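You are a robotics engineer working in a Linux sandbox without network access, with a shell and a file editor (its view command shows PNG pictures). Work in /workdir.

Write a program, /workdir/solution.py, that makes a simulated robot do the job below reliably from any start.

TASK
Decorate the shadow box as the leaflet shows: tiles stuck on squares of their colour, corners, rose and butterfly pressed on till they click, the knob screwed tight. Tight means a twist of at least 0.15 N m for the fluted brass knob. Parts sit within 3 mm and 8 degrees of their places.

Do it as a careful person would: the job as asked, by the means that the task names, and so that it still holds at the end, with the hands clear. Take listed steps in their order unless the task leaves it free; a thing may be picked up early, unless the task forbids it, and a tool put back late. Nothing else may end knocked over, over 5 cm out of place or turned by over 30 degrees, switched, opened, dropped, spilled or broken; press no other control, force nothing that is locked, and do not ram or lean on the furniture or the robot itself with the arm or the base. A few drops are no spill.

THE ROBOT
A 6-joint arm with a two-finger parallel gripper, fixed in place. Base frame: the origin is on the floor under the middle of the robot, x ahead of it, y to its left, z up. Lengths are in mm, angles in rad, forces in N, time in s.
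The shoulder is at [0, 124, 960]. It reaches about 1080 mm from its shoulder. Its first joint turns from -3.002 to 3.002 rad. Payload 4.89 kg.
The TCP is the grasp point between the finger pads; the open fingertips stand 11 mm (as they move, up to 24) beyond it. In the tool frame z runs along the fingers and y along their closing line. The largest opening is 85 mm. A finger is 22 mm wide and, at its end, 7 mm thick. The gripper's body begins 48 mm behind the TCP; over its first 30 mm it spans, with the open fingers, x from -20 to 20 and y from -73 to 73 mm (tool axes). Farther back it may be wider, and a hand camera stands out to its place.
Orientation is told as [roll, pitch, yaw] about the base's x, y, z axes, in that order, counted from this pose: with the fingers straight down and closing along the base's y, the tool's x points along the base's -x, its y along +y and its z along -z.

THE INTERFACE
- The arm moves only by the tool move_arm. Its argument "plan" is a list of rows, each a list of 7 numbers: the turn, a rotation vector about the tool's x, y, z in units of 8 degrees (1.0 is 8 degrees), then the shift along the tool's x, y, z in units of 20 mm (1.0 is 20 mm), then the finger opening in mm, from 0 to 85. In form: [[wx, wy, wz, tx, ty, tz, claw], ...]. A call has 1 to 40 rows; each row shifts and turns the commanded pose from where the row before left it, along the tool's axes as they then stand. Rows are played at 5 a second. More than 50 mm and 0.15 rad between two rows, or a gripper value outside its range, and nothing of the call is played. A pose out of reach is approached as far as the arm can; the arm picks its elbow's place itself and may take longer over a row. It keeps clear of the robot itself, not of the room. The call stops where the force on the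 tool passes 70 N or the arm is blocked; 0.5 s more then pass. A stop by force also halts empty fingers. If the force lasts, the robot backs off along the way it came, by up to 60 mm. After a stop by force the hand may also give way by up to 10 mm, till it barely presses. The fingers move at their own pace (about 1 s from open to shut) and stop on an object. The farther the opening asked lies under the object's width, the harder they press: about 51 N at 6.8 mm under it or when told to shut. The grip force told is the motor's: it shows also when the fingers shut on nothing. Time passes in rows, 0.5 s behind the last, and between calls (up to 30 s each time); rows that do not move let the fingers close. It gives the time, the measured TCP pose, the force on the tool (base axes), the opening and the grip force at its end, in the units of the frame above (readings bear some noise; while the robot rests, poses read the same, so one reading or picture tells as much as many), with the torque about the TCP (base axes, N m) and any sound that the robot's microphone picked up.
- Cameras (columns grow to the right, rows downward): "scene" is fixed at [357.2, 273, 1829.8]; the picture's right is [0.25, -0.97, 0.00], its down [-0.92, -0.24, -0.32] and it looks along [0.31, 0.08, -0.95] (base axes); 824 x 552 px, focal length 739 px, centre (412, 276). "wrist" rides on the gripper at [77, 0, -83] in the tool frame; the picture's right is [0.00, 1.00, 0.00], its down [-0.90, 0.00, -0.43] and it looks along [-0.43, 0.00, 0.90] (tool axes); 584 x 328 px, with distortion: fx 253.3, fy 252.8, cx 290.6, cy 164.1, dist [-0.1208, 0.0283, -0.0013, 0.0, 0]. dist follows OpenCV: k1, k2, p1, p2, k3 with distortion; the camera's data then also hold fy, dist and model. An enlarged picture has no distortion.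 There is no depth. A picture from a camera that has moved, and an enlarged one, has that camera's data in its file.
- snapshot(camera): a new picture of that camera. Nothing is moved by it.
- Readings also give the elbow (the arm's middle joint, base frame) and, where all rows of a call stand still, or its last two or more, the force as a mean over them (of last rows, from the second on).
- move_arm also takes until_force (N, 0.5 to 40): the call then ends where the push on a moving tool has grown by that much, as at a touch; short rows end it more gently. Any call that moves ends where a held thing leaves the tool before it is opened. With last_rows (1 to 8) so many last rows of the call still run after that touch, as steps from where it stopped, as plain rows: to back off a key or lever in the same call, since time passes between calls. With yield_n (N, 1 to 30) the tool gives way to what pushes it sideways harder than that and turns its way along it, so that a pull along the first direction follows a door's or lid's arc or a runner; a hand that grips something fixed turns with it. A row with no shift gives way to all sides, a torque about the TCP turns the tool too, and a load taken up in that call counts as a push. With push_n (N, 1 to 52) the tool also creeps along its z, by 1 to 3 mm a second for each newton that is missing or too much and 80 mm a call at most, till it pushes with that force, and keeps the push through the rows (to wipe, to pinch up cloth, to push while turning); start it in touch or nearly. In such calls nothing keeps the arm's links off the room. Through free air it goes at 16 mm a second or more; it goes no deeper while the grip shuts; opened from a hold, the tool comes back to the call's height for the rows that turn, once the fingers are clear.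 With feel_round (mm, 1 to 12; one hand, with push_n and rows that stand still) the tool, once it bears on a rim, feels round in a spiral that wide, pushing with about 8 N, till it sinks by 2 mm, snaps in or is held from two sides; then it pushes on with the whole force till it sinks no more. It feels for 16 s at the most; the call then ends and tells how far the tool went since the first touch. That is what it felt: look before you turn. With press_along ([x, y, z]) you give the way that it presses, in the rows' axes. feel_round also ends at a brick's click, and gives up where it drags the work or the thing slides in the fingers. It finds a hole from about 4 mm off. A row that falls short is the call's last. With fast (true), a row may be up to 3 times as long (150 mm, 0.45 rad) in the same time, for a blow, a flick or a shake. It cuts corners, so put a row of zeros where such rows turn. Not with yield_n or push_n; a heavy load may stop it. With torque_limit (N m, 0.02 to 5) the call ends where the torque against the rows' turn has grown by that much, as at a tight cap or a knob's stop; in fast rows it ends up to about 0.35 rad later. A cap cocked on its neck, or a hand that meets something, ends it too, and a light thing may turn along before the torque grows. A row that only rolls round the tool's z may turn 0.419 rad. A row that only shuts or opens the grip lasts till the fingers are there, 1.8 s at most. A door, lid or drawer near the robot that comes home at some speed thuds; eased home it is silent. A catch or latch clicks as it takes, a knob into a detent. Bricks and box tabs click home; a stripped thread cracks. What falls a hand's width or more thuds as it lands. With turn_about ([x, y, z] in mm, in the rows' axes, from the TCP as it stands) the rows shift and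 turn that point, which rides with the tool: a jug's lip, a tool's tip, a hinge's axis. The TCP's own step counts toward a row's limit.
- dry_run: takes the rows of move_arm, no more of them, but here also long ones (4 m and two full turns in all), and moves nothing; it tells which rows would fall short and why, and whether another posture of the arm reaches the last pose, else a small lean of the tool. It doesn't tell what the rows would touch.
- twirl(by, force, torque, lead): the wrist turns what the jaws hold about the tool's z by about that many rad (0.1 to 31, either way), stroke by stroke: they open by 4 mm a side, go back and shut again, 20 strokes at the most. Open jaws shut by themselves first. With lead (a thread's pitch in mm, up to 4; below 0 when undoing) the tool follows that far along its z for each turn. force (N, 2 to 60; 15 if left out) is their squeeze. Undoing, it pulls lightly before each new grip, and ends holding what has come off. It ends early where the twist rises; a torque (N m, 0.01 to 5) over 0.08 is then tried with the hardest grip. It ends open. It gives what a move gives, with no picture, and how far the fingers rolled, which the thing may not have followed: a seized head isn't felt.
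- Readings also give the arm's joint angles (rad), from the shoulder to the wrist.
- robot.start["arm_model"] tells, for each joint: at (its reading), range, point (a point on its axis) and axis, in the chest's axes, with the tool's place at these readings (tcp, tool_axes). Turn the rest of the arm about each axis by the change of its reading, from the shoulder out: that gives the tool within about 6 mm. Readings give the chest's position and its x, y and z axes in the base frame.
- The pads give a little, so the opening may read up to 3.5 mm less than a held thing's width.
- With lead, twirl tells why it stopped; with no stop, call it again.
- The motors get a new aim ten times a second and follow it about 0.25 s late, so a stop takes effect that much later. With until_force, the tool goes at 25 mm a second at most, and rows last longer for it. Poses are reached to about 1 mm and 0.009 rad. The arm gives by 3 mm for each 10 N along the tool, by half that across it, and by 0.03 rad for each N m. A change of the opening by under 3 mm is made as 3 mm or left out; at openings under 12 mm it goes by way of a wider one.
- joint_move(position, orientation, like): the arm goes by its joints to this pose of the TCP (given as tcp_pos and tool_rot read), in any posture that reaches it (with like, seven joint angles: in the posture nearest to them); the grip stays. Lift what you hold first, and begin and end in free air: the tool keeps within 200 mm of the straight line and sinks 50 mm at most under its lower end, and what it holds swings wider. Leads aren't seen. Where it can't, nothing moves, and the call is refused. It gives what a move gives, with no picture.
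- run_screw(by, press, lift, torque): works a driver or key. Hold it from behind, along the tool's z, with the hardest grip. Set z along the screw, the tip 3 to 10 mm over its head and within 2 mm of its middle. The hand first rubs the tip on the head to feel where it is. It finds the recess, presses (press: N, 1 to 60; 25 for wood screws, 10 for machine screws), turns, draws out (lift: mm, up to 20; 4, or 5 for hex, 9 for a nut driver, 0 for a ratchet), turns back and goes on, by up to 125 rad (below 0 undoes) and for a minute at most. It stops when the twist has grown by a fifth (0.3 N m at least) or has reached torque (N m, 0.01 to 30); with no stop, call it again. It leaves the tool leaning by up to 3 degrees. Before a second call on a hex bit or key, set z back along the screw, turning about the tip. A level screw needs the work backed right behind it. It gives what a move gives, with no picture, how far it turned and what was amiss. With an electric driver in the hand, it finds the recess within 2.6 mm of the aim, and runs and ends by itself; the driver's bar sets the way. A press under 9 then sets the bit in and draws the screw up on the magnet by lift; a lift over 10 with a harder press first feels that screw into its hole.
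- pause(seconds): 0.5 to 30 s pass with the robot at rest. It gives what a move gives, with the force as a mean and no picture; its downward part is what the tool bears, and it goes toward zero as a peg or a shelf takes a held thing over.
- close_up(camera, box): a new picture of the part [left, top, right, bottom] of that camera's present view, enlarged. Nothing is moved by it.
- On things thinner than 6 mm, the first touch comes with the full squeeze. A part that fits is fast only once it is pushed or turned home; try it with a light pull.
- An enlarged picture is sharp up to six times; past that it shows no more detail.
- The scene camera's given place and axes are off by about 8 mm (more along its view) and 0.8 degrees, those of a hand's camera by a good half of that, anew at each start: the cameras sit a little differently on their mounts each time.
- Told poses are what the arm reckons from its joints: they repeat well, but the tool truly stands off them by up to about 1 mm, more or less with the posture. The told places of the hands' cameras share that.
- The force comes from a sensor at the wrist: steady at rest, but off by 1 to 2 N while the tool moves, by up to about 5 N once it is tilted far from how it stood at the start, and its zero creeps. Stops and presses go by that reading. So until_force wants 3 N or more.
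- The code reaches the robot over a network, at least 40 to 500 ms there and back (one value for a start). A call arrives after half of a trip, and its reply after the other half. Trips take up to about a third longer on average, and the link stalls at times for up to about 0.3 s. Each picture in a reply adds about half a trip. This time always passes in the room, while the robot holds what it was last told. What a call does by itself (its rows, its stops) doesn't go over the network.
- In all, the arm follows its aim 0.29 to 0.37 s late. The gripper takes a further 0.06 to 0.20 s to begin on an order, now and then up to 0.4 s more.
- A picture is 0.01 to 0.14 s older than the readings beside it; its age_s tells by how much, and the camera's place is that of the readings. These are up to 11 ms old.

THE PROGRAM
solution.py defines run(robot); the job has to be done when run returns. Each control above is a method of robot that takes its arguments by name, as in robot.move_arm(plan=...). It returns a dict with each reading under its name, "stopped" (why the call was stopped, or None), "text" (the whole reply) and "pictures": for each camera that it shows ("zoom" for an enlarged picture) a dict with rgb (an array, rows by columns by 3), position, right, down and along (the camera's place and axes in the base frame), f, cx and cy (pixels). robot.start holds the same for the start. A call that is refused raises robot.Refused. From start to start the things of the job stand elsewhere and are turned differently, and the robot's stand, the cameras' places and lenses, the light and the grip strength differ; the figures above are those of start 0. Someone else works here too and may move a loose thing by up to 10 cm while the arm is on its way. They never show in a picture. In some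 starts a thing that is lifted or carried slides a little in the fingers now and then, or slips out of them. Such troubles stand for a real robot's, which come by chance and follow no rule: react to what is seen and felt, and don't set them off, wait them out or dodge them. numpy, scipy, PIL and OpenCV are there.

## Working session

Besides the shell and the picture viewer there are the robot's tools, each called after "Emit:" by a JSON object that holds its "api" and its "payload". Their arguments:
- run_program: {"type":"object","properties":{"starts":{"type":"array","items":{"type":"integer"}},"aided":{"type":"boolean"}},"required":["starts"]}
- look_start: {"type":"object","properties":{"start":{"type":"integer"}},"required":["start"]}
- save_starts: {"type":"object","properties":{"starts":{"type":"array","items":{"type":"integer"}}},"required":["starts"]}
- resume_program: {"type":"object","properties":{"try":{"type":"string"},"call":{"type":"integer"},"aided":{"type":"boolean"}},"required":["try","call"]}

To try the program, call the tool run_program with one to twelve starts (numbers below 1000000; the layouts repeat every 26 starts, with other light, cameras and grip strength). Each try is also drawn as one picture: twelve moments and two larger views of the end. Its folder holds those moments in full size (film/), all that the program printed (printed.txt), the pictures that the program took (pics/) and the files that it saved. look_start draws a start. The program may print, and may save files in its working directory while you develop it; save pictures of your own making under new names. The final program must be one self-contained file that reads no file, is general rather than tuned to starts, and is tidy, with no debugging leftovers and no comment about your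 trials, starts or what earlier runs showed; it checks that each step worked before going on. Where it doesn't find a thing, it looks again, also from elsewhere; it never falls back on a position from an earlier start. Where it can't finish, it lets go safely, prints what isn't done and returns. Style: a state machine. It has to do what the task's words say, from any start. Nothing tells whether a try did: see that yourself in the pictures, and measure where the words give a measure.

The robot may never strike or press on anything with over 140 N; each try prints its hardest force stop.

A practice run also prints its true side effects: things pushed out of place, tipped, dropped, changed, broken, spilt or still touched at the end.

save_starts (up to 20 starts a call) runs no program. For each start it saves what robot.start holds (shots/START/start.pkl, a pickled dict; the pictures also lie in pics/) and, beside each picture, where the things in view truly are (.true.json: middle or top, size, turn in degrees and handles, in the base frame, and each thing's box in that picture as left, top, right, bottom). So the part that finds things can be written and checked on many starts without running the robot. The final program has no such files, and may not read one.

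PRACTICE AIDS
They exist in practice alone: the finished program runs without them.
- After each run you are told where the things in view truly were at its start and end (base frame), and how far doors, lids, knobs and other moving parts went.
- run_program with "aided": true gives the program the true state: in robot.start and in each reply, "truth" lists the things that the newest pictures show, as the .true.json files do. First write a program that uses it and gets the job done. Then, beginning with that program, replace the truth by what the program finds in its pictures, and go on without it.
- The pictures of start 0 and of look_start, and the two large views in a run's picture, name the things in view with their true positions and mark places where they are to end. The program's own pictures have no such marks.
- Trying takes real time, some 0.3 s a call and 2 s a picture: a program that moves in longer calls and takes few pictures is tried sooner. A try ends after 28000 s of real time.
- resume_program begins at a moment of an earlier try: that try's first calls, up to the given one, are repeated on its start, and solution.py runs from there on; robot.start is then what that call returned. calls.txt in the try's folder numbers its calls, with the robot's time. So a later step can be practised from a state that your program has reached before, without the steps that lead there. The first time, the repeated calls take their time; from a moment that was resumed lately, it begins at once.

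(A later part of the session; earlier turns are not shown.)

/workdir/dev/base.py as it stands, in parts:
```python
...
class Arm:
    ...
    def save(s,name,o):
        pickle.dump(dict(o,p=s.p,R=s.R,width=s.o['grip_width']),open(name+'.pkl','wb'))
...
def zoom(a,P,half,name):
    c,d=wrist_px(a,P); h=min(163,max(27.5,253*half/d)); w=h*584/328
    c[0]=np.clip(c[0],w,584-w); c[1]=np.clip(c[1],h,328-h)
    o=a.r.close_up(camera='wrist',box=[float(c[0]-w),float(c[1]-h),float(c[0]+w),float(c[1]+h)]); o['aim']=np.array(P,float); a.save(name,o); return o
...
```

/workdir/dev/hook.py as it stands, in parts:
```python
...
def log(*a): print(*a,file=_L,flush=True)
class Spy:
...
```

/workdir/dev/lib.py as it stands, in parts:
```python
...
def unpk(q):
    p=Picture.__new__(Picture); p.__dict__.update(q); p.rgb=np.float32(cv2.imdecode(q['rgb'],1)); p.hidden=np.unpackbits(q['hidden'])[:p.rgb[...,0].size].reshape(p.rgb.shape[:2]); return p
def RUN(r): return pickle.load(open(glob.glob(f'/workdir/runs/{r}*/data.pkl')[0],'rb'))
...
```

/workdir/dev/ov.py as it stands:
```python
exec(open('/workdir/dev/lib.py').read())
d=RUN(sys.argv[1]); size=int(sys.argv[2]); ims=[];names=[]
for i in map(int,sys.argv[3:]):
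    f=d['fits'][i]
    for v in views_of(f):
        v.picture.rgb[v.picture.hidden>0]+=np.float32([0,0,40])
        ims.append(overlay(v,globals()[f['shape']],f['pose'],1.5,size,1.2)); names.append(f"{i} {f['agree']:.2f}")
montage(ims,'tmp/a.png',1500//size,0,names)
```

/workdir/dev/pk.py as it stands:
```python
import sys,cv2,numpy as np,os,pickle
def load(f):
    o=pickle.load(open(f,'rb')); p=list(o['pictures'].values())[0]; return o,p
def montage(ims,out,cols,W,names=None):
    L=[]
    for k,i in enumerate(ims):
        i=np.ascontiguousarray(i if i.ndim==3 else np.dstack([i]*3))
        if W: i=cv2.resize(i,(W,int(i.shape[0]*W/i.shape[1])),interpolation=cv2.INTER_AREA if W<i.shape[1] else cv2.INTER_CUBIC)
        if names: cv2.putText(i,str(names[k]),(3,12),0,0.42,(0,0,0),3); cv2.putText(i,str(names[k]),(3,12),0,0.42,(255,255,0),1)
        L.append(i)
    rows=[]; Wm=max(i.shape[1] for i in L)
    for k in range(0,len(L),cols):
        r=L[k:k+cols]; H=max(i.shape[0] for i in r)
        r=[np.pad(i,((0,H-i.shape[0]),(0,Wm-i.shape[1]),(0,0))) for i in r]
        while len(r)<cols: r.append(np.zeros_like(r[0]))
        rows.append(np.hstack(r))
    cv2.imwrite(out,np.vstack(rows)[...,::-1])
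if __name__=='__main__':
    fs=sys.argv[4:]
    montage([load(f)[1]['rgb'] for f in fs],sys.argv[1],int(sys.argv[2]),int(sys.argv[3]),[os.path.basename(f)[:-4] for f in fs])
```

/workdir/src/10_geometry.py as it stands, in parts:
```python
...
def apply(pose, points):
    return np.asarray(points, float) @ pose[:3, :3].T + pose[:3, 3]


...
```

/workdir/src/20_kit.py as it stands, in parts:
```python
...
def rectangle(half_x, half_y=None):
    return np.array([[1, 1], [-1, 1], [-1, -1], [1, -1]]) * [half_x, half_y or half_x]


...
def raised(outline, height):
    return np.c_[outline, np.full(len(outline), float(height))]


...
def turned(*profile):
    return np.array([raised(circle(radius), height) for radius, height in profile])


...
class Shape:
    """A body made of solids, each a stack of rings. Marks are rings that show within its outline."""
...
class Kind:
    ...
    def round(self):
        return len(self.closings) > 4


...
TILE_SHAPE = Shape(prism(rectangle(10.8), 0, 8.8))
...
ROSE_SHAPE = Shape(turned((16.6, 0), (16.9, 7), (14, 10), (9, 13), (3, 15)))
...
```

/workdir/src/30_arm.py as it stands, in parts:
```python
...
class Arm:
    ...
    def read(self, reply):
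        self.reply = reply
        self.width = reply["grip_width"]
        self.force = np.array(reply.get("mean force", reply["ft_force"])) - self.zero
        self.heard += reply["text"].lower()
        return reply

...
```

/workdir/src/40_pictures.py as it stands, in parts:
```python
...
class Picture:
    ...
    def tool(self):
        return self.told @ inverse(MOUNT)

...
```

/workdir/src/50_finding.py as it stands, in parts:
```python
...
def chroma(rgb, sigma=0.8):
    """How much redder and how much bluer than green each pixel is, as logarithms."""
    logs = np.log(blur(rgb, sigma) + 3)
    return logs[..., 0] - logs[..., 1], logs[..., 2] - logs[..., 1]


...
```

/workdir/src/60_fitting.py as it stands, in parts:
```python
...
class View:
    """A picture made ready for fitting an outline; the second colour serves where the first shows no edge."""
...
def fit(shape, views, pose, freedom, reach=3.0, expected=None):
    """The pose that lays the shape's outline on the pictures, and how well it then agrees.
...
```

Emit:
{"api": "run_program", "payload": {"starts": [1], "aided": true}}

```text
start 1: the program ran to its end; ended at 1534 s after 712 calls; force stops 0; side effects: none; picture: runs/020_start1/film.png
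truly, at the start (base frame, mm): gessoed shadow box middle [610.0, -34.0, 758.0], turned 98.0 degrees; teal pearl tile middle [558.0, -219.0, 740.0], turned -31.0 degrees; pink pearl tile middle [517.0, -234.0, 743.0], turned 95.0 degrees; teal pearl tile middle [823.0, -292.0, 734.0], turned -175.0 degrees; pink pearl tile middle [745.0, -425.0, 742.0], turned -80.0 degrees; teal pearl tile middle [746.0, -319.0, 743.0], turned -105.0 degrees; pink pearl tile middle [549.0, -296.0, 743.0], turned -85.0 degrees; teal pearl tile middle [668.0, -244.0, 743.0], turned -173.0 degrees; pink pearl tile middle [496.0, -343.0, 740.0], turned 115.0 degrees; teal pearl tile middle [653.0, -405.0, 743.0], turned 71.0 degrees; pink pearl tile middle [728.0, -376.0, 743.0], turned 142.0 degrees; filigree corner middle [540.0, 290.0, 744.0], turned -90.0 degrees; filigree corner middle [687.0, 254.0, 744.0], turned 72.0 degrees; filigree corner middle [511.0, 367.0, 736.0], turned 113.0 degrees; filigree corner middle [608.0, 251.0, 744.0], turned 128.0 degrees; brass keyhole trim middle [769.0, 245.0, 742.0], turned 81.0 degrees
truly, at the end (base frame, mm): gessoed shadow box middle [610.0, -34.0, 758.0], turned 98.0 degrees; teal pearl tile middle [706.0, 11.0, 770.0], turned -82.0 degrees; pink pearl tile middle [703.0, 41.0, 770.0], turned -171.0 degrees; teal pearl tile middle [624.0, -135.0, 770.0], turned -172.0 degrees; pink pearl tile middle [720.0, -78.0, 770.0], turned -81.0 degrees; teal pearl tile middle [683.0, -127.0, 771.0], turned -81.0 degrees; pink pearl tile middle [711.0, -19.0, 770.0], turned -81.0 degrees; teal pearl tile middle [715.0, -49.0, 770.0], turned -171.0 degrees; pink pearl tile middle [595.0, -140.0, 770.0], turned 98.0 degrees; teal pearl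 tile middle [565.0, -144.0, 770.0], turned 99.0 degrees; pink pearl tile middle [653.0, -131.0, 771.0], turned -172.0 degrees; filigree corner middle [494.0, 53.0, 772.0], turned -81.0 degrees; filigree corner middle [696.0, 82.0, 772.0], turned -171.0 degrees; filigree corner middle [726.0, -119.0, 772.0], turned 96.0 degrees; filigree corner middle [523.0, -149.0, 772.0], turned 8.0 degrees; brass keyhole trim middle [508.0, -49.0, 770.0], turned 98.0 degrees
PICK: no pink tile lies where one seemed to
PICK: no pink tile lies where one seemed to
PICK: no rose lies where one seemed to
The box is decorated.
```

```bash
cd /workdir; grep -v "survey\|boards\|AIM\|FASTEN #\|BOX_TOP" $(ls -d runs/* | tail -1)/log.txt | cut -c1-200 | tail -n +75
```

```text
   locate[33] #264 teal tile agree 0.99 [ 559.  -220.1  736.2] tilt 23.0 | truth d [0.99 0.59 0.24] yaw 85.3 tilt 23
   grasp lean 25 tooltilt 13 roll 1.4 slack 445 opening 31 [-8.87 -0.   26.75]
   fit[34] #266 TILE_TOP agree 1.00 d(tool) [-0.16 -0.29 -0.07] [-0.1  0.   0.1] | truth d [0.65 0.6  0.24] yaw -4.9 tilt 23
   took w 21.9 [-8.52  0.   27.03]
  LAY_DOWN #271 
PICK #275 teal tile
   locate[35] #279 teal tile agree 0.95 [ 607.3 -269.3  738.6] tilt 0.0 | truth d [ 0.25  0.66 -0.01] yaw 89.6 tilt 0
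   grasp lean 0 tooltilt 0 roll -0.1 slack 320 opening 31 [ 0.   0.  25.6]
   fit[36] #281 TILE_TOP agree 0.82 d(tool) [0.28 0.23 0.  ] [-0.  0.  0.] | truth d [ 0.14  1.   -0.01] yaw -0.4 tilt 0
   took w 21.9 [-0.31  0.   26.3 ]
   fit[38] #289 TILE_SHAPE agree 0.79 d(tool) [-0.42 -0.   -0.  ] [-0.  0.  0.] | truth d [0.67 0.23 0.24] yaw 90.7 tilt 0
   put_on [-0.91 -0.04  0.53] F [-0.94  0.1   5.02]
   bear 15.0 [-3.41  1.05 13.36] z 797.9
   press_on -0.17
   fit[39] #311 TILE_SHAPE agree 0.95 d(tool) [ 0.21 -0.52  0.  ] [-0.   0.   0.3] | truth d [ 0.25 -0.25 -0.16] yaw 90.1 tilt 0
PICK #311 pink tile
   locate[40] #315 pink tile agree 1.00 [ 498.5 -342.1  735.9] tilt 23.7 | truth d [ 0.7   0.91 -0.07] yaw -86.1 tilt 24
   grasp lean 5 tooltilt 19 roll -1.5 slack 453 opening 31 [-1.82  0.   26.41]
   fit[41] #317 TILE_TOP agree 1.00 d(tool) [0.15 0.57 0.01] [ 0.  -0.  -0.2] | truth d [ 0.33  1.35 -0.23] yaw 4.1 tilt 24
   took w 21.9 [-2.13  0.   26.69]
   fit[43] #327 TILE_SHAPE agree 0.86 d(tool) [0.42 0.   0.04] [-0. -0. -0.] | truth d [ 0.86  0.28 -0.42] yaw -89.6 tilt 2
   put_on [ 0.32 -0.02  0.41] F [-0.21 -0.41  5.33]
   bear 15.0 [-3.01  1.54 15.33] z 798.0
   press_on -0.01
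   fit[44] #350 TILE_SHAPE agree 0.39 d(tool) [-0.18  0.33  0.  ] [-0.   0.  -0.1] | truth d [ 0.56  0.45 -0.16] yaw -89.4 tilt 0
PICK #350 pink tile
   locate[45] #354 pink tile agree 0.44 [ 746.9 -427.9  731.4] tilt 7.7 | truth d [ 0.92  1.55 -4.21] yaw 180.0 tilt 33
  !! pick Setback('no pink tile lies where one seemed to') w 85.2
  RECOVER #354 
PICK #358 pink tile
   locate[46] #362 pink tile agree 0.95 [ 746.7 -426.4  735.4] tilt 31.7 | truth d [ 0.68  1.26 -0.9 ] yaw 89.9 tilt 33
   grasp lean 0 tooltilt 32 roll 0.7 slack 26 opening 31 [ 0.   0.  25.6]
   fit[47] #364 TILE_TOP agree 0.80 d(tool) [-0.89  0.41  0.  ] [-0.  -0.  -0.8] | truth d [ 1.1   0.5  -1.37] yaw 0.6 tilt 33
   took w 21.9 [ 0.11  0.   25.59]
   fit[49] #373 TILE_SHAPE agree 0.98 d(tool) [-0.19 -0.    0.  ] [-0.  0.  0.] | truth d [ 0.   -0.13 -1.06] yaw 90.5 tilt 1
   put_on [ 0.03 -0.69 -0.29] F [-1.43  0.49  5.74]
   bear 15.0 [-3.86  1.12 13.26] z 797.7
   press_on -0.30
   fit[50] #394 TILE_SHAPE agree 0.53 d(tool) [-0.14 -0.84 -0.  ] [-0.   0.  -0.4] | truth d [-0.9  -0.38 -0.16] yaw 89.8 tilt 0
  SEARCH #394 
  SEARCH #396 
  SEARCH #398 
PICK #400 pink tile
   locate[51] #404 pink tile agree 0.92 [ 550.2 -295.9  738.4] tilt 0.0 | truth d [ 1.21  0.08 -0.15] yaw 90.3 tilt 0
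   grasp lean 0 tooltilt 0 roll 0.7 slack 358 opening 31 [ 0.   0.  25.6]
   fit[52] #406 TILE_TOP agree 1.00 d(tool) [ 0.03  0.07 -0.  ] [ 0. -0.  1.] | truth d [ 1.28  0.12 -0.15] yaw -0.7 tilt 0
   took w 21.9 [-0.05  0.   25.82]
   fit[54] #414 TILE_SHAPE agree 0.94 d(tool) [ 0.  0. -0.] [-0.  0.  0.] | truth d [0.81 0.04 0.18] yaw 89.5 tilt 0
   put_on [ 0.05 -0.26  0.41] F [-1.58 -0.35  4.57]
   bear 15.0 [-3.55  0.54 13.28] z 797.7
   press_on -0.37
   fit[55] #436 TILE_SHAPE agree 0.75 d(tool) [-0.28 -0.7  -0.  ] [ 0.   0.  -0.5] | truth d [-0.31 -0.73 -0.16] yaw 90.0 tilt 0
PICK #436 corner
   locate[56] #440 corner agree 0.89 [520.5 363.6 730.8] tilt 0.0 | truth d [0.29 0.17 0.33] yaw 0.6 tilt 0
   grasp lean 0 tooltilt 0 roll 0.0 slack 344 opening 24 [ 0.    0.   28.38]
   fit[57] #442 CORNER_SHAPE agree 0.92 d(tool) [ 0.55  0.34 -0.  ] [-0.  -0.  -0.8] | truth d [-0.4   0.14  0.33] yaw 1.4 tilt 0
   took w 14.8 [ 0.32  0.   28.6 ]
   fit[59] #450 PIN agree 1.00 d(tool) [-0.45  0.21  0.  ] [-0.  0. -0.] 
   fit[60] #451 CORNER_SHAPE agree 0.85 d(tool) [ 0.59  0.98 -0.  ] [-0.  -0.  -0.7] | truth d [-1.23  1.23 -0.01] yaw 2.1 tilt 0
   put_on [-0.8   0.76  2.74] F [-0.4   0.28  5.91]
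   bear 12.0 [-1.82  0.5  12.1 ] z 796.7
   bear 22.0 [-4.18  1.28 20.72] z 796.6
   #470 move_arm {} z795.8 F [-3.41, -0.15, 29.32] M [-0.02, 0.21, 0.02] w 14.8 heard: snap
   bear 32.0 [-4.59  0.41 29.06] z 795.5
   fit[61] #476 CORNER_SHAPE agree 0.86 d(tool) [-0.62 -1.27 -0.  ] [-0.   0.  -0.1] | truth d [ 0.87 -0.73 -1.06] yaw 2.6 tilt 0
PICK #476 corner
   locate[62] #480 corner agree 0.83 [618.2 250.  738.4] tilt 0.0 | truth d [ 0.38  0.22 -0.12] yaw 0.2 tilt 0
   grasp lean 0 tooltilt 0 roll -0.5 slack 318 opening 24 [ 0.    0.   28.38]
   fit[63] #482 CORNER_SHAPE agree 0.92 d(tool) [ 0.5   0.35 -0.  ] [0.  0.  0.1] | truth d [-0.23  0.21 -0.12] yaw 0.0 tilt 0
   took w 14.8 [-0.11  0.   28.46]
   fit[65] #491 PIN agree 1.00 d(tool) [-0.39  0.26  0.  ] [-0.  0. -0.] 
   fit[66] #492 CORNER_SHAPE agree 0.95 d(tool) [0.03 0.13 0.  ] [ 0.  -0.   0.4] | truth d [ 0.08  0.93 -0.43] yaw -0.0 tilt 0
   put_on [-0.27  0.26  2.23] F [-0.64  1.32  5.8 ]
   bear 12.0 [-1.83  2.01 11.66] z 796.0
   bear 22.0 [-3.33  3.05 19.25] z 795.8
   #505 move_arm {} z795.4 F [-2.5, 2.79, 26.3] M [-0.06, 0.18, 0.03] w 14.8 heard: snap
   bear 32.0 [-4.6   3.73 31.96] z 795.0
   fit[67] #512 CORNER_SHAPE agree 0.87 d(tool) [-0.22 -1.52 -0.01] [ 0. -0.  0.] | truth d [-0.77 -0.   -1.06] yaw 0.5 tilt 0
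PICK #512 corner
   locate[68] #516 corner agree 0.89 [532.9 296.4 738.3] tilt 0.0 | truth d [-0.07 -0.53 -0.18] yaw 0.6 tilt 0
   grasp lean 0 tooltilt 0 roll 0.6 slack 373 opening 24 [ 0.    0.   28.38]
   fit[69] #518 CORNER_SHAPE agree 0.94 d(tool) [-0.59  0.86  0.  ] [0. 0. 0.] | truth d [ 0.71  0.15 -0.18] yaw 0.5 tilt 0
   took w 14.8 [-0.55  0.   28.36]
   fit[71] #526 PIN agree 0.92 d(tool) [-0.42  0.15 -0.  ] [0. 0. 0.] 
   fit[72] #527 CORNER_SHAPE agree 0.93 d(tool) [ 0.71  0.35 -0.  ] [0.  0.  0.4] | truth d [0.31 0.68 0.31] yaw 0.3 tilt 0
   put_on [ 0.1  -0.18  2.08] F [-0.09 -0.31  4.68]
   bear 12.0 [-1.92 -0.01 10.76] z 795.8
   bear 22.0 [-4.43  0.61 22.01] z 795.6
   #535 move_arm {} z795.1 F [-1.97, 1.6, 28.02] M [-0.01, 0.23, 0.02] w 14.8 heard: snap
   bear 32.0 [-4.09 -0.33 30.4 ] z 794.7
   fit[73] #545 CORNER_SHAPE agree 0.79 d(tool) [-0.22  1.11 -0.  ] [0.  0.  0.4] | truth d [ 1.26  1.51 -1.06] yaw -0.9 tilt 0
PICK #545 corner
   locate[74] #549 corner agree 0.92 [692.6 245.4 738. ] tilt 0.0 | truth d [ 0.95  0.19 -0.45] yaw 0.7 tilt 0
   grasp lean 0 tooltilt 0 roll 2.0 slack 250 opening 24 [ 0.    0.   28.38]
   fit[75] #551 CORNER_SHAPE agree 0.94 d(tool) [-0.77 -0.29 -0.  ] [-0.   0.   0.8] | truth d [ 0.56 -0.4  -0.45] yaw -0.1 tilt 0
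   took w 14.8 [ 0.29  0.   28.13]
   fit[77] #559 PIN agree 0.95 d(tool) [-0.44  0.1  -0.  ] [-0.  0.  0.] 
   fit[78] #560 CORNER_SHAPE agree 0.90 d(tool) [ 0.61 -0.01  0.  ] [ 0.  -0.  -0.4] | truth d [ 0.17  0.21 -0.66] yaw -0.3 tilt 0
   put_on [-0.14 -0.32  2.05] F [-0.99  0.52  5.62]
   bear 12.0 [-2.19  0.62 10.17] z 795.6
   bear 22.0 [-3.09 -0.88 20.62] z 795.3
   #573 move_arm {} z794.8 F [-2.33, -0.85, 25.0] M [0.01, 0.36, 0.02] w 14.8 heard: snap
   bear 32.0 [-3.87  1.5  30.42] z 794.4
   fit[79] #580 CORNER_SHAPE agree 0.87 d(tool) [-0.47  0.82 -0.  ] [0.  0.  1.1] | truth d [ 0.81  0.96 -1.06] yaw -1.6 tilt 0
PICK #580 keyhole trim
   locate[80] #584 keyhole trim agree 0.98 [769.3 245.4 738.4] tilt 0.0 | truth d [ 0.33  0.43 -0.61] yaw 0.4 tilt 0
   grasp lean 0 tooltilt 0 roll 1.9 slack 177 opening 39 [ 0.    0.   24.93]
   fit[81] #586 TRIM_SHAPE agree 0.97 d(tool) [-0.23  0.13 -0.  ] [ 0. -0. -0.] | truth d [ 0.43  0.18 -0.61] yaw 0.5 tilt 0
   took w 29.9 [-0.07  0.   25.24]
   fit[83] #594 PIN agree 1.00 d(tool) [-0.36  0.13  0.  ] [ 0. -0.  0.] 
   fit[84] #595 TRIM_SHAPE agree 0.96 d(tool) [-0.18  0.31  0.  ] [-0.   0.  -0.1] | truth d [ 0.2  -0.01 -0.5 ] yaw 0.3 tilt 0
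   put_on [0.23 0.27 1.01] F [-0.67  0.71  4.89]
   fit[85] #607 TRIM_SHAPE agree 0.98 d(tool) [-0.13  0.35  0.  ] [ 0.  -0.   0.1] | truth d [ 0.98 -0.26 -1.56] yaw 0.4 tilt 0
PICK #607 knob
   locate[86] #611 knob agree 0.88 [632.6 178.8 737.8] tilt 0.0 
   grasp lean 0 tooltilt 0 roll 0.1 slack 329 opening 38 [ 0.    0.   34.67]
   fit[87] #613 KNOB_SHAPE agree 0.94 d(tool) [ 0.11  0.27 -0.  ] [0. 0. 0.] 
   took w 29.6 [-0.14  0.   34.72]
   fit[89] #625 KNOB_SHAPE agree 0.86 d(tool) [-0.13  0.26  0.  ] [ 0. -0.  0.] 
   put_on [-0.04  0.03  7.97] F [-0.72 -0.11  4.73]
   #637 twirl {'by': 12.566370614359172, 'force': 20, 'torque': 0.25, 'lead': 1.0} z813.2 F [1.53, 0.47, 0.55] M [-0.08, 0.24, 0.03] w 44.0 fingers rolled: 12.566 | strokes: 6
   #638 twirl {'by': 12.566370614359172, 'force': 20, 'torque': 0.25, 'lead': 1.0} z810.9 F [0.75, 0.42, 0.17] M [-0.08, 0.11, 0.01] w 44.0 fingers rolled: 12.566 | strokes: 6
   #639 twirl {'by': 12.566370614359172, 'force': 20, 'torque': 0.25, 'lead': 1.0} z808.0 F [1.73, -0.17, 0.23] M [0.06, 0.23, 0.0] w 43.5 fingers rolled: 12.566 | strokes: 6
   #640 twirl {'by': 12.566370614359172, 'force': 20, 'torque': 0.25, 'lead': 1.0} z808.2 F [2.11, 0.11, 0.43] M [0.06, 0.3, 0.0] w 42.3 fingers rolled: 0.0 | strokes: 2 | stopped: the twist at the wr
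   fit[90] #643 KNOB_SHAPE agree 0.75 d(tool) [-1.16  0.2  -0.  ] [ 0.  0. -0.] 
PICK #643 rose
   locate[91] #647 rose agree 0.62 [578.6 379.9 731. ] tilt 0.0 
  !! pick Setback('no rose lies where one seemed to') w 85.2
  RECOVER #647 
PICK #651 butterfly
   locate[92] #655 butterfly agree 0.87 [693.5 379.3 729.7] tilt 0.0 
   grasp lean 0 tooltilt 0 roll 0.0 slack 190 opening 23 [ 0.    0.   28.39]
   fit[93] #657 BUTTERFLY_SHAPE agree 0.82 d(tool) [ 0.18  0.16 -0.  ] [-0.  0.  0.] 
   took w 13.9 [ 0.49  0.   28.86]
   fit[95] #665 PIN agree 0.99 d(tool) [-0.32  0.27 -0.  ] [-0.  0.  0.] 
   fit[96] #666 BUTTERFLY_SHAPE agree 0.80 d(tool) [1.04 0.33 0.  ] [-0.   0.   0.1] 
   put_on [0.61 0.19 2.85] F [-0.56  0.53  5.18]
   bear 12.0 [-2.37  0.96 10.4 ] z 787.8
   #673 move_arm {} z787.2 F [-0.94, -0.52, 15.09] M [-0.01, 0.26, -0.01] w 13.9 heard: snap
   bear 22.0 [-3.11  0.07 21.13] z 786.3
   fit[97] #679 BUTTERFLY_SHAPE agree 0.87 d(tool) [-0.96 -0.05 -0.  ] [ 0.  -0.  -0.6] 
PICK #679 rose
   locate[98] #683 rose agree 0.66 [578.9 379.7 730.2] tilt 0.0 
   grasp lean 0 tooltilt 0 roll -0.1 slack 287 opening 41 [ 0.    0.   24.97]
   fit[99] #685 ROSE_SHAPE agree 0.59 d(tool) [0.04 0.79 0.  ] [ 0. -0.  0.] 
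   took w 34.9 [ 0.45  0.   25.57]
   fit[101] #693 PIN agree 0.93 d(tool) [ 0.23  0.05 -0.  ] [0. 0. 0.] 
   fit[102] #694 ROSE_SHAPE agree 0.63 d(tool) [-0.28  0.19  0.  ] [-0. -0. -0.] 
   put_on [0.41 0.08 1.03] F [-0.1   0.69  5.2 ]
   #704 move_arm {} z782.5 F [-0.25, 0.76, 7.84] M [-0.01, 0.25, -0.01] w 34.9 heard: snap
   bear 12.0 [-0.76  0.07 12.21] z 782.0
   fit[103] #711 ROSE_SHAPE agree 0.84 d(tool) [-0.91  0.12  0.01] [-0. -0. -0.] 
  LEAVE #711 
real 2122.782799720764
```

View /workdir/runs/020_start1/film.png

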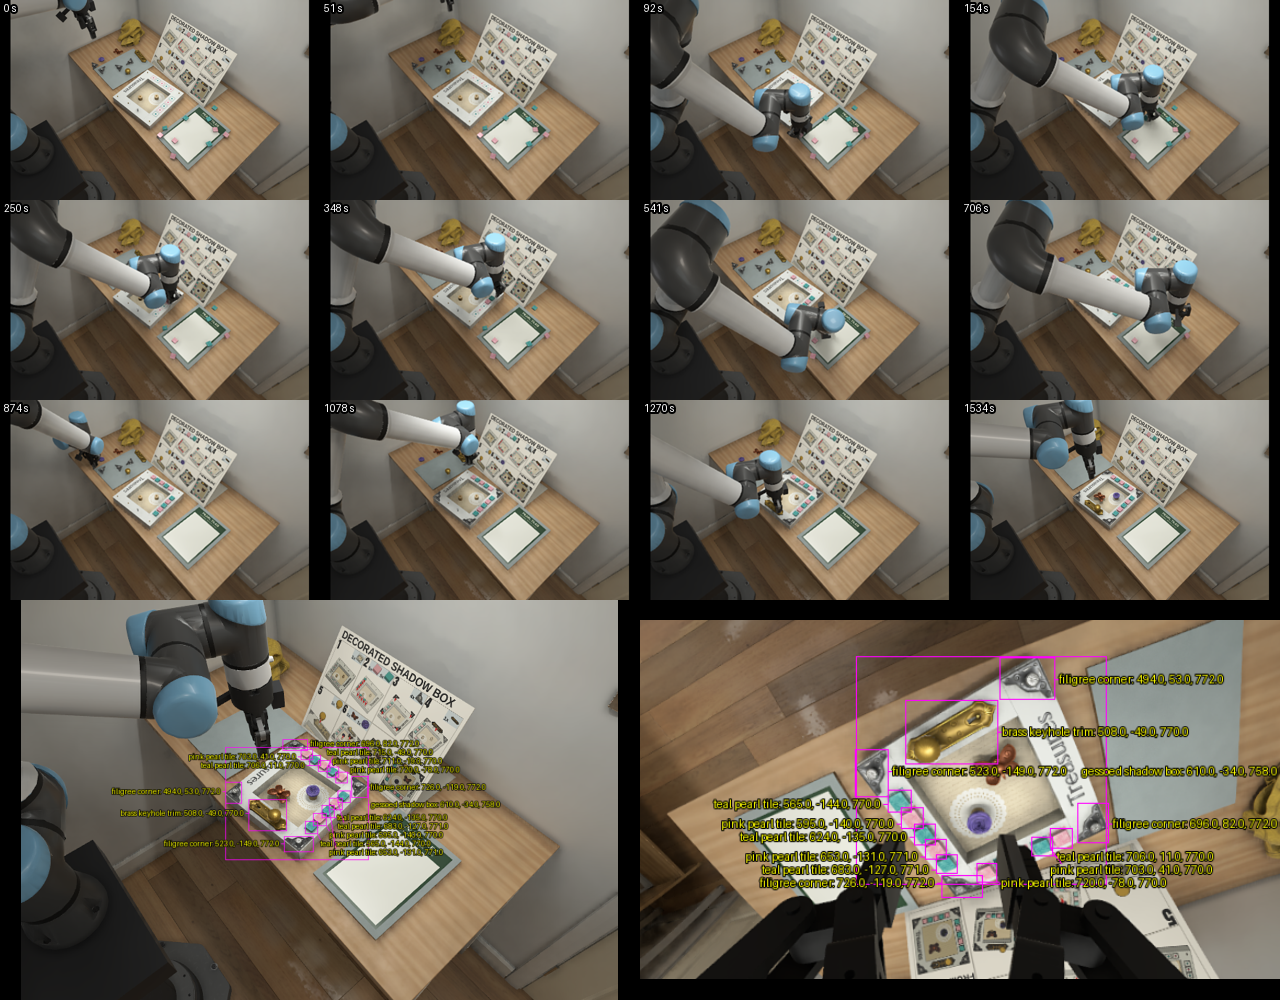

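```bash
cd /workdir; grep "#640" runs/020_start1/log.txt; grep -v "survey\|boards\|AIM\|FASTEN #\|BOX_TOP\|bear 15\|took\|grasp" runs/020_start1/log.txt | cut -c1-170 | head -58; for r in runs/009_start52 runs/009_start54 runs/009_start61 runs/009_start73; do stat -c '%n %w %y' $r/data.pkl $r/solution.py; done
```

```text
   #640 twirl {'by': 12.566370614359172, 'force': 20, 'torque': 0.25, 'lead': 1.0} z808.2 F [2.11, 0.11, 0.43] M [0.06, 0.3, 0.0] w 42.3 fingers rolled: 0.0 | strokes: 2 | stopped: the twist at the wrist rose to the torque asked for
  FIND_BOX #0 
   calibrate 6 [ 3.04  0.88 -4.83] [610.12 -33.95 765.44] yaw 98.46 rms 0.17
  SURVEY #17 
PICK #25 pink tile
   locate[0] #29 pink tile agree 0.92 [ 517.4 -233.3  738.5] tilt 0.0 | truth d [ 0.37  0.74 -0.12] yaw -89.5 tilt 0
   fit[1] #31 TILE_TOP agree 0.97 d(tool) [ 0.08  0.48 -0.  ] [ 0.  -0.   0.6] | truth d [ 0.85  0.87 -0.12] yaw -0.1 tilt 0
   fit[3] #41 TILE_SHAPE agree 0.99 d(tool) [ 0.08 -0.    0.  ] [0. 0. 0.] | truth d [-0.12 -0.1  -0.45] yaw -90.5 tilt 1
   put_on [-0.1   0.1   0.74] F [-0.42  0.    5.91]
   press_on -0.21
   fit[4] #60 TILE_SHAPE agree 0.63 d(tool) [-0.18 -0.32  0.  ] [-0.  -0.  -0.4] | truth d [ 0.55 -0.05 -0.16] yaw -90.1 tilt 0
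PICK #60 teal tile
   locate[5] #64 teal tile agree 0.99 [ 668.9 -243.9  738.4] tilt 0.0 | truth d [ 0.87  0.14 -0.19] yaw 180.0 tilt 0
   fit[6] #66 TILE_TOP agree 1.00 d(tool) [0.72 0.35 0.  ] [ 0.  0. -0.] | truth d [ 0.11  0.4  -0.19] yaw -0.0 tilt 0
   fit[8] #77 TILE_SHAPE agree 0.68 d(tool) [-0.74  0.   -0.  ] [-0. -0.  0.] | truth d [0.96 0.01 0.22] yaw 179.5 tilt 0
   put_on [-0.27 -0.52  0.5 ] F [-1.02  0.22  4.55]
   press_on -0.28
   fit[9] #98 TILE_SHAPE agree 0.98 d(tool) [ 1.15 -0.19 -0.  ] [-0.   0.  -0.4] | truth d [ 0.14 -0.1  -0.16] yaw 179.9 tilt 0
PICK #98 pink tile
   locate[10] #102 pink tile agree 0.51 [ 746.8 -427.3  732.4] tilt 10.4 | truth d [ 0.96  1.96 -3.32] yaw 179.2 tilt 35
  !! pick Setback('no pink tile lies where one seemed to') w 85.2
  RECOVER #102 
PICK #106 pink tile
   locate[11] #110 pink tile agree 1.00 [ 728.  -375.2  738.7] tilt 0.0 | truth d [0.03 0.75 0.06] yaw -89.9 tilt 0
   fit[12] #112 TILE_TOP agree 0.88 d(tool) [0.14 0.17 0.  ] [ 0.  0. -0.] | truth d [0.02 0.97 0.06] yaw 0.1 tilt 0
   fit[14] #120 TILE_SHAPE agree 0.81 d(tool) [-0.17  0.   -0.  ] [0. 0. 0.] | truth d [ 0.76 -0.02  0.1 ] yaw -89.7 tilt 0
   put_on [-0.76  0.51  0.87] F [-1.45  0.43  4.76]
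   press_on -0.12
   fit[15] #143 TILE_SHAPE agree 0.72 d(tool) [ 1.09 -0.68 -0.  ] [-0.  -0.  -0.2] | truth d [ 0.6  -1.23 -1.16] yaw -89.3 tilt 0
PICK #143 teal tile
   locate[16] #147 teal tile agree 1.00 [ 747.  -317.9  738.6] tilt 0.0 | truth d [0.98 0.06 0.01] yaw 179.7 tilt 0
   fit[17] #149 TILE_TOP agree 0.98 d(tool) [ 0.45  0.08 -0.  ] [ 0.  -0.   0.3] | truth d [0.57 0.26 0.01] yaw -0.5 tilt 0
   fit[19] #157 TILE_SHAPE agree 0.79 d(tool) [-0.66  0.   -0.  ] [ 0.  0. -0.] | truth d [ 0.59 -0.09  0.11] yaw 179.5 tilt 0
   put_on [0.22 0.31 2.95] F [-1.15  0.99  4.8 ]
   press_on -0.05
   fit[20] #179 TILE_SHAPE agree 0.73 d(tool) [ 0.31  0.07 -0.  ] [-0.  -0.  -0.3] | truth d [-0.22 -0.06 -1.16] yaw 179.7 tilt 0
PICK #179 teal tile
   locate[21] #183 teal tile agree 0.99 [ 824.1 -291.8  729.4] tilt 0.0 | truth d [ 1.1   0.23 -0.18] yaw 179.9 tilt 0
   fit[22] #186 TILE_TOP agree 1.00 d(tool) [-0.5   0.66  0.13] [ 0.  -0.   0.1] | truth d [ 0.39  0.69 -0.18] yaw -0.3 tilt 0
  LAY_DOWN #192 
PICK #196 teal tile
   locate[23] #200 teal tile agree 0.92 [ 619.1 -294.1  738.4] tilt 0.0 | truth d [ 1.12  0.88 -0.22] yaw 179.9 tilt 0
   fit[24] #202 TILE_TOP agree 0.94 d(tool) [0.67 0.16 0.  ] [-0. -0.  0.] | truth d [ 0.44  0.99 -0.22] yaw -0.1 tilt 0
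   fit[26] #210 TILE_SHAPE agree 0.77 d(tool) [-0.57  0.   -0.  ] [0. 0. 0.] | truth d [ 0.57 -0.13 -0.63] yaw 179.7 tilt 0
   put_on [0.22 0.07 0.43] F [-1.38  0.9   4.74]
   press_on -0.17
   fit[27] #227 TILE_SHAPE agree 0.63 d(tool) [0.11 0.59 0.  ] [-0.   0.  -0.1] | truth d [-0.18  0.83 -0.16] yaw -179.5 tilt 0
PICK #227 teal tile
   locate[28] #231 teal tile agree 0.99 [ 653.6 -404.2  738.4] tilt 0.0 | truth d [ 0.57  0.83 -0.17] yaw -0.2 tilt 0
   fit[29] #233 TILE_TOP agree 0.83 d(tool) [ 0.38 -0.11 -0.  ] [-0.   0.  -0.3] | truth d [ 0.18  0.85 -0.17] yaw 0.1 tilt 0
   fit[31] #241 TILE_SHAPE agree 0.71 d(tool) [-0.52  0.    0.  ] [-0. -0. -0.] | truth d [ 1.   -0.11  0.15] yaw 0.4 tilt 0
   put_on [ 0.28 -0.21  0.8 ] F [-0.44  0.93  6.32]
   press_on -0.03
   fit[32] #260 TILE_SHAPE agree 0.81 d(tool) [-0.16 -0.26 -0.  ] [-0.   0.  -1.4] | truth d [ 0.9   0.35 -0.16] yaw 0.9 tilt 0
PICK #260 teal tile
   locate[33] #264 teal tile agree 0.99 [ 559.  -220.1  736.2] tilt 23.0 | truth d [0.99 0.59 0.24] yaw 85.3 tilt 23
   fit[34] #266 TILE_TOP agree 1.00 d(tool) [-0.16 -0.29 -0.07] [-0.1  0.   0.1] | truth d [0.65 0.6  0.24] yaw -4.9 tilt 23
  LAY_DOWN #271 
PICK #275 teal tile
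runs/009_start52/data.pkl 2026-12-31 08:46:13.646726019 +0000 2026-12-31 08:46:13.662726020 +0000
runs/009_start52/solution.py 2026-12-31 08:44:57.626722813 +0000 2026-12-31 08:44:57.628682502 +0000
runs/009_start54/data.pkl 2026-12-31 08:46:17.034726162 +0000 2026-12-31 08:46:17.042726162 +0000
runs/009_start54/solution.py 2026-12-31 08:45:08.450723269 +0000 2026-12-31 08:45:08.452632194 +0000
runs/009_start61/data.pkl 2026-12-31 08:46:29.026726668 +0000 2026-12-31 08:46:29.034726668 +0000
runs/009_start61/solution.py 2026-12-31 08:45:09.102723297 +0000 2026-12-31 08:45:09.106058101 +0000
runs/009_start73/data.pkl 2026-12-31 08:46:15.006726077 +0000 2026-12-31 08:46:15.014726077 +0000
runs/009_start73/solution.py 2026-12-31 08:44:57.438722805 +0000 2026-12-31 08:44:57.442176519 +0000
```

```bash
cd /workdir; python dev/ov.py 020 250 91 98 99 102 103 90 10 4 44 50 27 8 31 61 97
```

```text
(no output)
```

View /workdir/tmp/a.png

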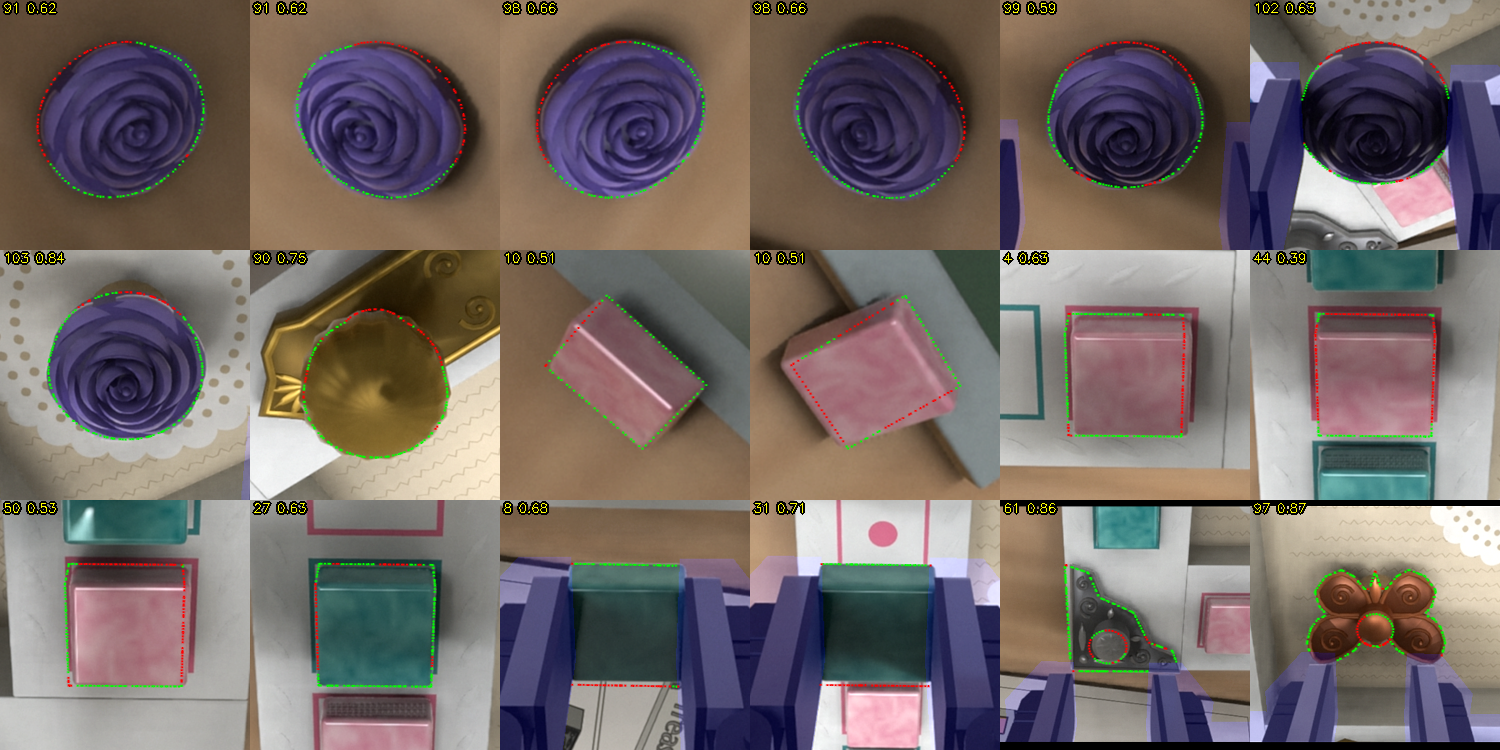

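```bash
cd /workdir; cat > dev/t7.py <<'E'
exec(open('/workdir/dev/lib.py').read())
d=RUN('020'); F=d['fits']
def refit(f,shape,colours):
    vs=[View(unpk(q),colours) for q in f['pics']]
    if 'freedom' in f: return fit(shape,vs,f['guess'],f['freedom'],2.0)
    return fit(shape,vs,f['pose'],np.diag([8, 8, 6, 0, 0, 0.3])[[0, 1, 2, 5]])
_cs=colour_score
def colour_score(p,c): return -_cs(p,'wood') if c=='bare' else (lambda r,b:b-0.5*r)(*chroma(p.rgb)) if c=='blue' else _cs(p,c)
for sh in (ROSE_SHAPE,Shape(turned((15,0),(16.8,3),(16.9,7),(14,10),(9,13),(3,15)))):
  for col in (('purple',),('purple','dark'),('purple','bare'),('purple','blue')):
    print(col,[ '%.2f %s'%(r[1],(r[0]-F[i]['pose'])[:3,3].round(1)) for i in (91,98,99,102,103) for r in [refit(F[i],sh,col)]])
ids=[i for i,f in enumerate(F) if f['shape']=='TILE_SHAPE']
for c in (0,0.7,1.0,1.4):
    sh=TILE_SHAPE if not c else Shape(np.array([raised(rectangle(11-c),0),raised(rectangle(11),c),raised(rectangle(11),9-c),raised(rectangle(11-c),9)]))
    rs=[refit(F[i],sh,F[i]['colours']) for i in ids]
    e=np.array([(apply(r[0],(0,0,4.5))-F[i]['truth']['centre'])@unpk(F[i]['pics'][0]).tool[:3,:3] for r,i in zip(rs,ids)])
    print(c,np.array([r[1] for r in rs[::2]]),np.array([r[1] for r in rs[1::2]]),e[::2].mean(0),e[1::2].mean(0))
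E
python dev/t7.py; ls runs/018_start1/pics | tail -8; ls runs/018_start1/film
```

```text
('purple',) ['0.62 [ 0. -0.  0.]', '0.65 [ 0.  0. -0.]', '0.58 [-0. -0.  0.]', '0.63 [ 0. -0.  0.]', '0.84 [0. 0. 0.]']
('purple', 'dark') ['0.72 [-0.  0.  0.]', '0.70 [ 0. -0. -0.]', '0.80 [-0.1 -0.   0. ]', '0.86 [-0.1  0.1 -0. ]', '0.84 [ 0. -0.  0.]']
('purple', 'bare') ['0.91 [-0.   0.  -0.1]', '0.93 [-0.1 -0.  -0.1]', '0.90 [-0.1 -0.   0. ]', '0.64 [ 0. -0.  0.]', '0.85 [ 0. -0.  0.]']
('purple', 'blue') ['0.79 [0.  0.1 0.2]', '0.74 [ 0.  -0.1  0.1]', '0.74 [0.1 0.  0. ]', '0.83 [-0.  0. -0.]', '0.85 [ 0. -0.  0.]']
('purple',) ['0.73 [0.  0.1 0.1]', '0.81 [ 0.1 -0.   0.2]', '0.80 [0.5 0.1 0. ]', '0.89 [ 0.  -0.2  0. ]', '0.98 [-0.1  0.   0. ]']
('purple', 'dark') ['0.74 [0.  0.1 0.1]', '0.82 [ 0.1 -0.   0.2]', '0.80 [0.2 0.  0. ]', '0.90 [ 0.  -0.2  0. ]', '0.98 [-0.1  0.   0. ]']
('purple', 'bare') ['0.74 [-0.   0.1  0.1]', '0.85 [ 0.1 -0.   0.2]', '0.90 [0.5 0.1 0. ]', '0.89 [ 0.  -0.2  0. ]', '0.98 [-0.1  0.   0. ]']
('purple', 'blue') ['0.75 [0.  0.1 0.2]', '0.86 [ 0.1 -0.   0.2]', '0.79 [0.3 0.1 0. ]', '0.90 [ 0.  -0.2  0. ]', '0.98 [-0.1  0.   0. ]']
0 [0.98 0.67 0.8  0.79 0.77 0.72 0.79 0.86 0.96 0.93] [0.64 0.98 0.72 0.72 0.63 0.82 0.95 0.4  0.53 0.75] [-0.47  0.06  0.05] [-0.36 -0.15  0.26]
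0.7 [1.   0.97 1.   1.   1.   1.   1.   0.99 1.   1.  ] [0.67 0.99 0.72 0.64 0.67 0.82 0.94 0.44 0.56 0.78] [-0.2   0.06  0.05] [-0.44 -0.17  0.26]
1.0 [1. 1. 1. 1. 1. 1. 1. 1. 1. 1.] [0.67 0.99 0.53 0.56 0.66 0.85 0.93 0.46 0.56 0.78] [-0.1   0.06  0.05] [-0.56 -0.18  0.26]
1.4 [1.   1.   1.   1.   1.   1.   1.   0.99 1.   1.  ] [0.68 0.9  0.48 0.55 0.63 0.85 0.92 0.43 0.59 0.73] [-0.08  0.06  0.05] [-0.65 -0.22  0.27]
240_wrist.json
240_wrist.png
241_scene.json
241_scene.png
243_wrist.json
243_wrist.png
244_scene.json
244_scene.png
00_0s.png
01_27s.png
02_60s.png
03_87s.png
04_111s.png
05_142s.png
06_188s.png
07_238s.png
08_298s.png
09_369s.png
10_396s.png
11_408s.png
```

```bash
cd /workdir; ls runs/018_start1/pics | tail -24 | tr '\n' ' '; cat > dev/x5.py <<'E'
def run(robot):
    global SPY
    SPY=robot=Spy(robot)
    o=robot.snapshot(camera='wrist'); 
    for cam in ('wrist','scene'):
        o=robot.snapshot(camera=cam)
        for t in o['truth']:
            if 'pearl' in t['name'] and t['tilt']>90:
                log(cam,t); b=t['box']; c=np.array([b[0]+b[2],b[1]+b[3]])/2
                robot.close_up(camera=cam,box=[float(v) for v in np.clip(np.r_[c-(48,28),c+(48,28)],0,None)])
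E
cat src/*.py dev/hook.py dev/x5.py > solution.py; sed -n 183,207p runs/018_start1/calls.txt | tr '\n' ';'
```

```text
228_wrist.json 228_wrist.png 229_scene.json 229_scene.png 231_wrist.json 231_wrist.png 232_scene.json 232_scene.png 234_wrist.json 234_wrist.png 235_scene.json 235_scene.png 237_wrist.json 237_wrist.png 238_scene.json 238_scene.png 240_wrist.json 240_wrist.png 241_scene.json 241_scene.png 243_wrist.json 243_wrist.png 244_scene.json 244_scene.png 183 372.5 s snapshot;184 372.8 s snapshot;185 375.7 s move_arm;186 377.7 s move_arm;187 381.4 s move_arm;188 381.7 s snapshot;189 382.1 s snapshot;190 386.0 s move_arm;191 386.2 s snapshot;192 386.6 s snapshot;193 390.4 s move_arm;194 390.7 s snapshot;195 391.1 s snapshot;196 395.0 s move_arm;197 395.2 s snapshot;198 395.6 s snapshot;199 399.5 s move_arm;200 399.8 s snapshot;201 400.2 s snapshot;202 404.1 s move_arm;203 404.3 s snapshot;204 404.7 s snapshot;205 407.5 s move_arm;206 407.8 s snapshot;207 408.3 s snapshot;
```

Emit:
{"api": "resume_program", "payload": {"try": "018_start1", "call": 197, "aided": true}}

```text
start 1: the program crashed; ended at 396 s after 2 calls; force stops 0; side effects: sb box is still touched; picture: runs/021_start1/film.png
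truly, at the start (base frame, mm): gessoed shadow box middle [610.0, -34.0, 758.0], turned 98.0 degrees; teal pearl tile middle [558.0, -219.0, 740.0], turned -31.0 degrees; pink pearl tile middle [517.0, -234.0, 743.0], turned 95.0 degrees; teal pearl tile middle [823.0, -292.0, 734.0], turned -175.0 degrees; pink pearl tile middle [745.0, -425.0, 742.0], turned -80.0 degrees; teal pearl tile middle [746.0, -319.0, 743.0], turned -105.0 degrees; pink pearl tile middle [549.0, -296.0, 743.0], turned -85.0 degrees; teal pearl tile middle [668.0, -244.0, 743.0], turned -173.0 degrees; pink pearl tile middle [496.0, -343.0, 740.0], turned 115.0 degrees; teal pearl tile middle [653.0, -405.0, 743.0], turned 71.0 degrees; pink pearl tile middle [728.0, -376.0, 743.0], turned 142.0 degrees; filigree corner middle [540.0, 290.0, 744.0], turned -90.0 degrees; filigree corner middle [687.0, 254.0, 744.0], turned 72.0 degrees; filigree corner middle [511.0, 367.0, 736.0], turned 113.0 degrees; filigree corner middle [608.0, 251.0, 744.0], turned 128.0 degrees; brass keyhole trim middle [769.0, 245.0, 742.0], turned 81.0 degrees
truly, at the end (base frame, mm): gessoed shadow box middle [658.0, -26.0, 832.0], turned 98.0 degrees; teal pearl tile middle [558.0, -219.0, 740.0], turned -30.0 degrees; pink pearl tile middle [767.0, 62.0, 734.0], turned 97.0 degrees; teal pearl tile middle [823.0, -292.0, 734.0], turned -175.0 degrees; pink pearl tile middle [746.0, -430.0, 740.0], turned -90.0 degrees; teal pearl tile middle [749.0, -45.0, 775.0], turned -171.0 degrees; pink pearl tile middle [549.0, -296.0, 743.0], turned -85.0 degrees; teal pearl tile middle [740.0, 15.0, 775.0], turned 98.0 degrees; teal pearl tile middle [752.0, -74.0, 775.0], turned 8.0 degrees; pink pearl tile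 middle [774.0, -11.0, 740.0], turned 90.0 degrees; filigree corner middle [540.0, 290.0, 744.0], turned -90.0 degrees; filigree corner middle [687.0, 254.0, 744.0], turned 72.0 degrees; filigree corner middle [511.0, 367.0, 736.0], turned 113.0 degrees; filigree corner middle [608.0, 251.0, 744.0], turned 128.0 degrees; brass keyhole trim middle [769.0, 245.0, 742.0], turned 81.0 degrees; resin rose middle [578.0, 380.0, 738.0], turned -81.0 degrees
Traceback (most recent call last):
  File "solution.py", line 1709, in run
    log(cam,t); b=t['box']; c=np.array([b[0]+b[2],b[1]+b[3]])/2
                  ~^^^^^^^
KeyError: 'box'
```

```bash
cd /workdir; R=$(ls -d runs/* | tail -1); cat $R/log.txt | cut -c1-300; python - <<E
from PIL import Image
import glob
fs=sorted(glob.glob('$R/pics/*zoom.png'))[-4:]; print(fs)
W=Image.new('RGB',(1400,220))
for i,f in enumerate(fs): W.paste(Image.open(f).convert('RGB').resize((350,220)),(i*350,0))
W.save('tmp/a.png')
E
```

```text
wrist {'name': 'pink pearl tile', 'centre': [767.0, 62.0, 734.0], 'size': [22.0, 22.0, 9.0], 'yaw': 97.0, 'tilt': 180, 'foot_top_z': [730.0, 739.0]}
[]
```

View /workdir/tmp/a.png

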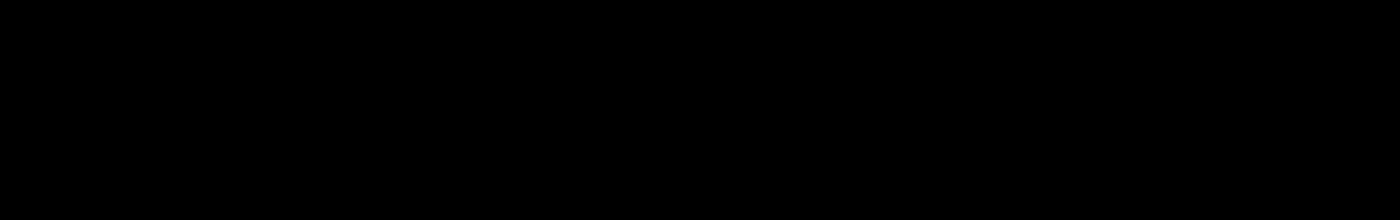

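```bash
cd /workdir; sed -i "s/b=t\['box'\]; c=np.array(\[b\[0\]+b\[2\],b\[1\]+b\[3\]\])\/2/c=Picture(o['pictures'][cam]).project(t['centre'])/" dev/x5.py; cat src/*.py dev/hook.py dev/x5.py > solution.py
```

```text
(no output)
```

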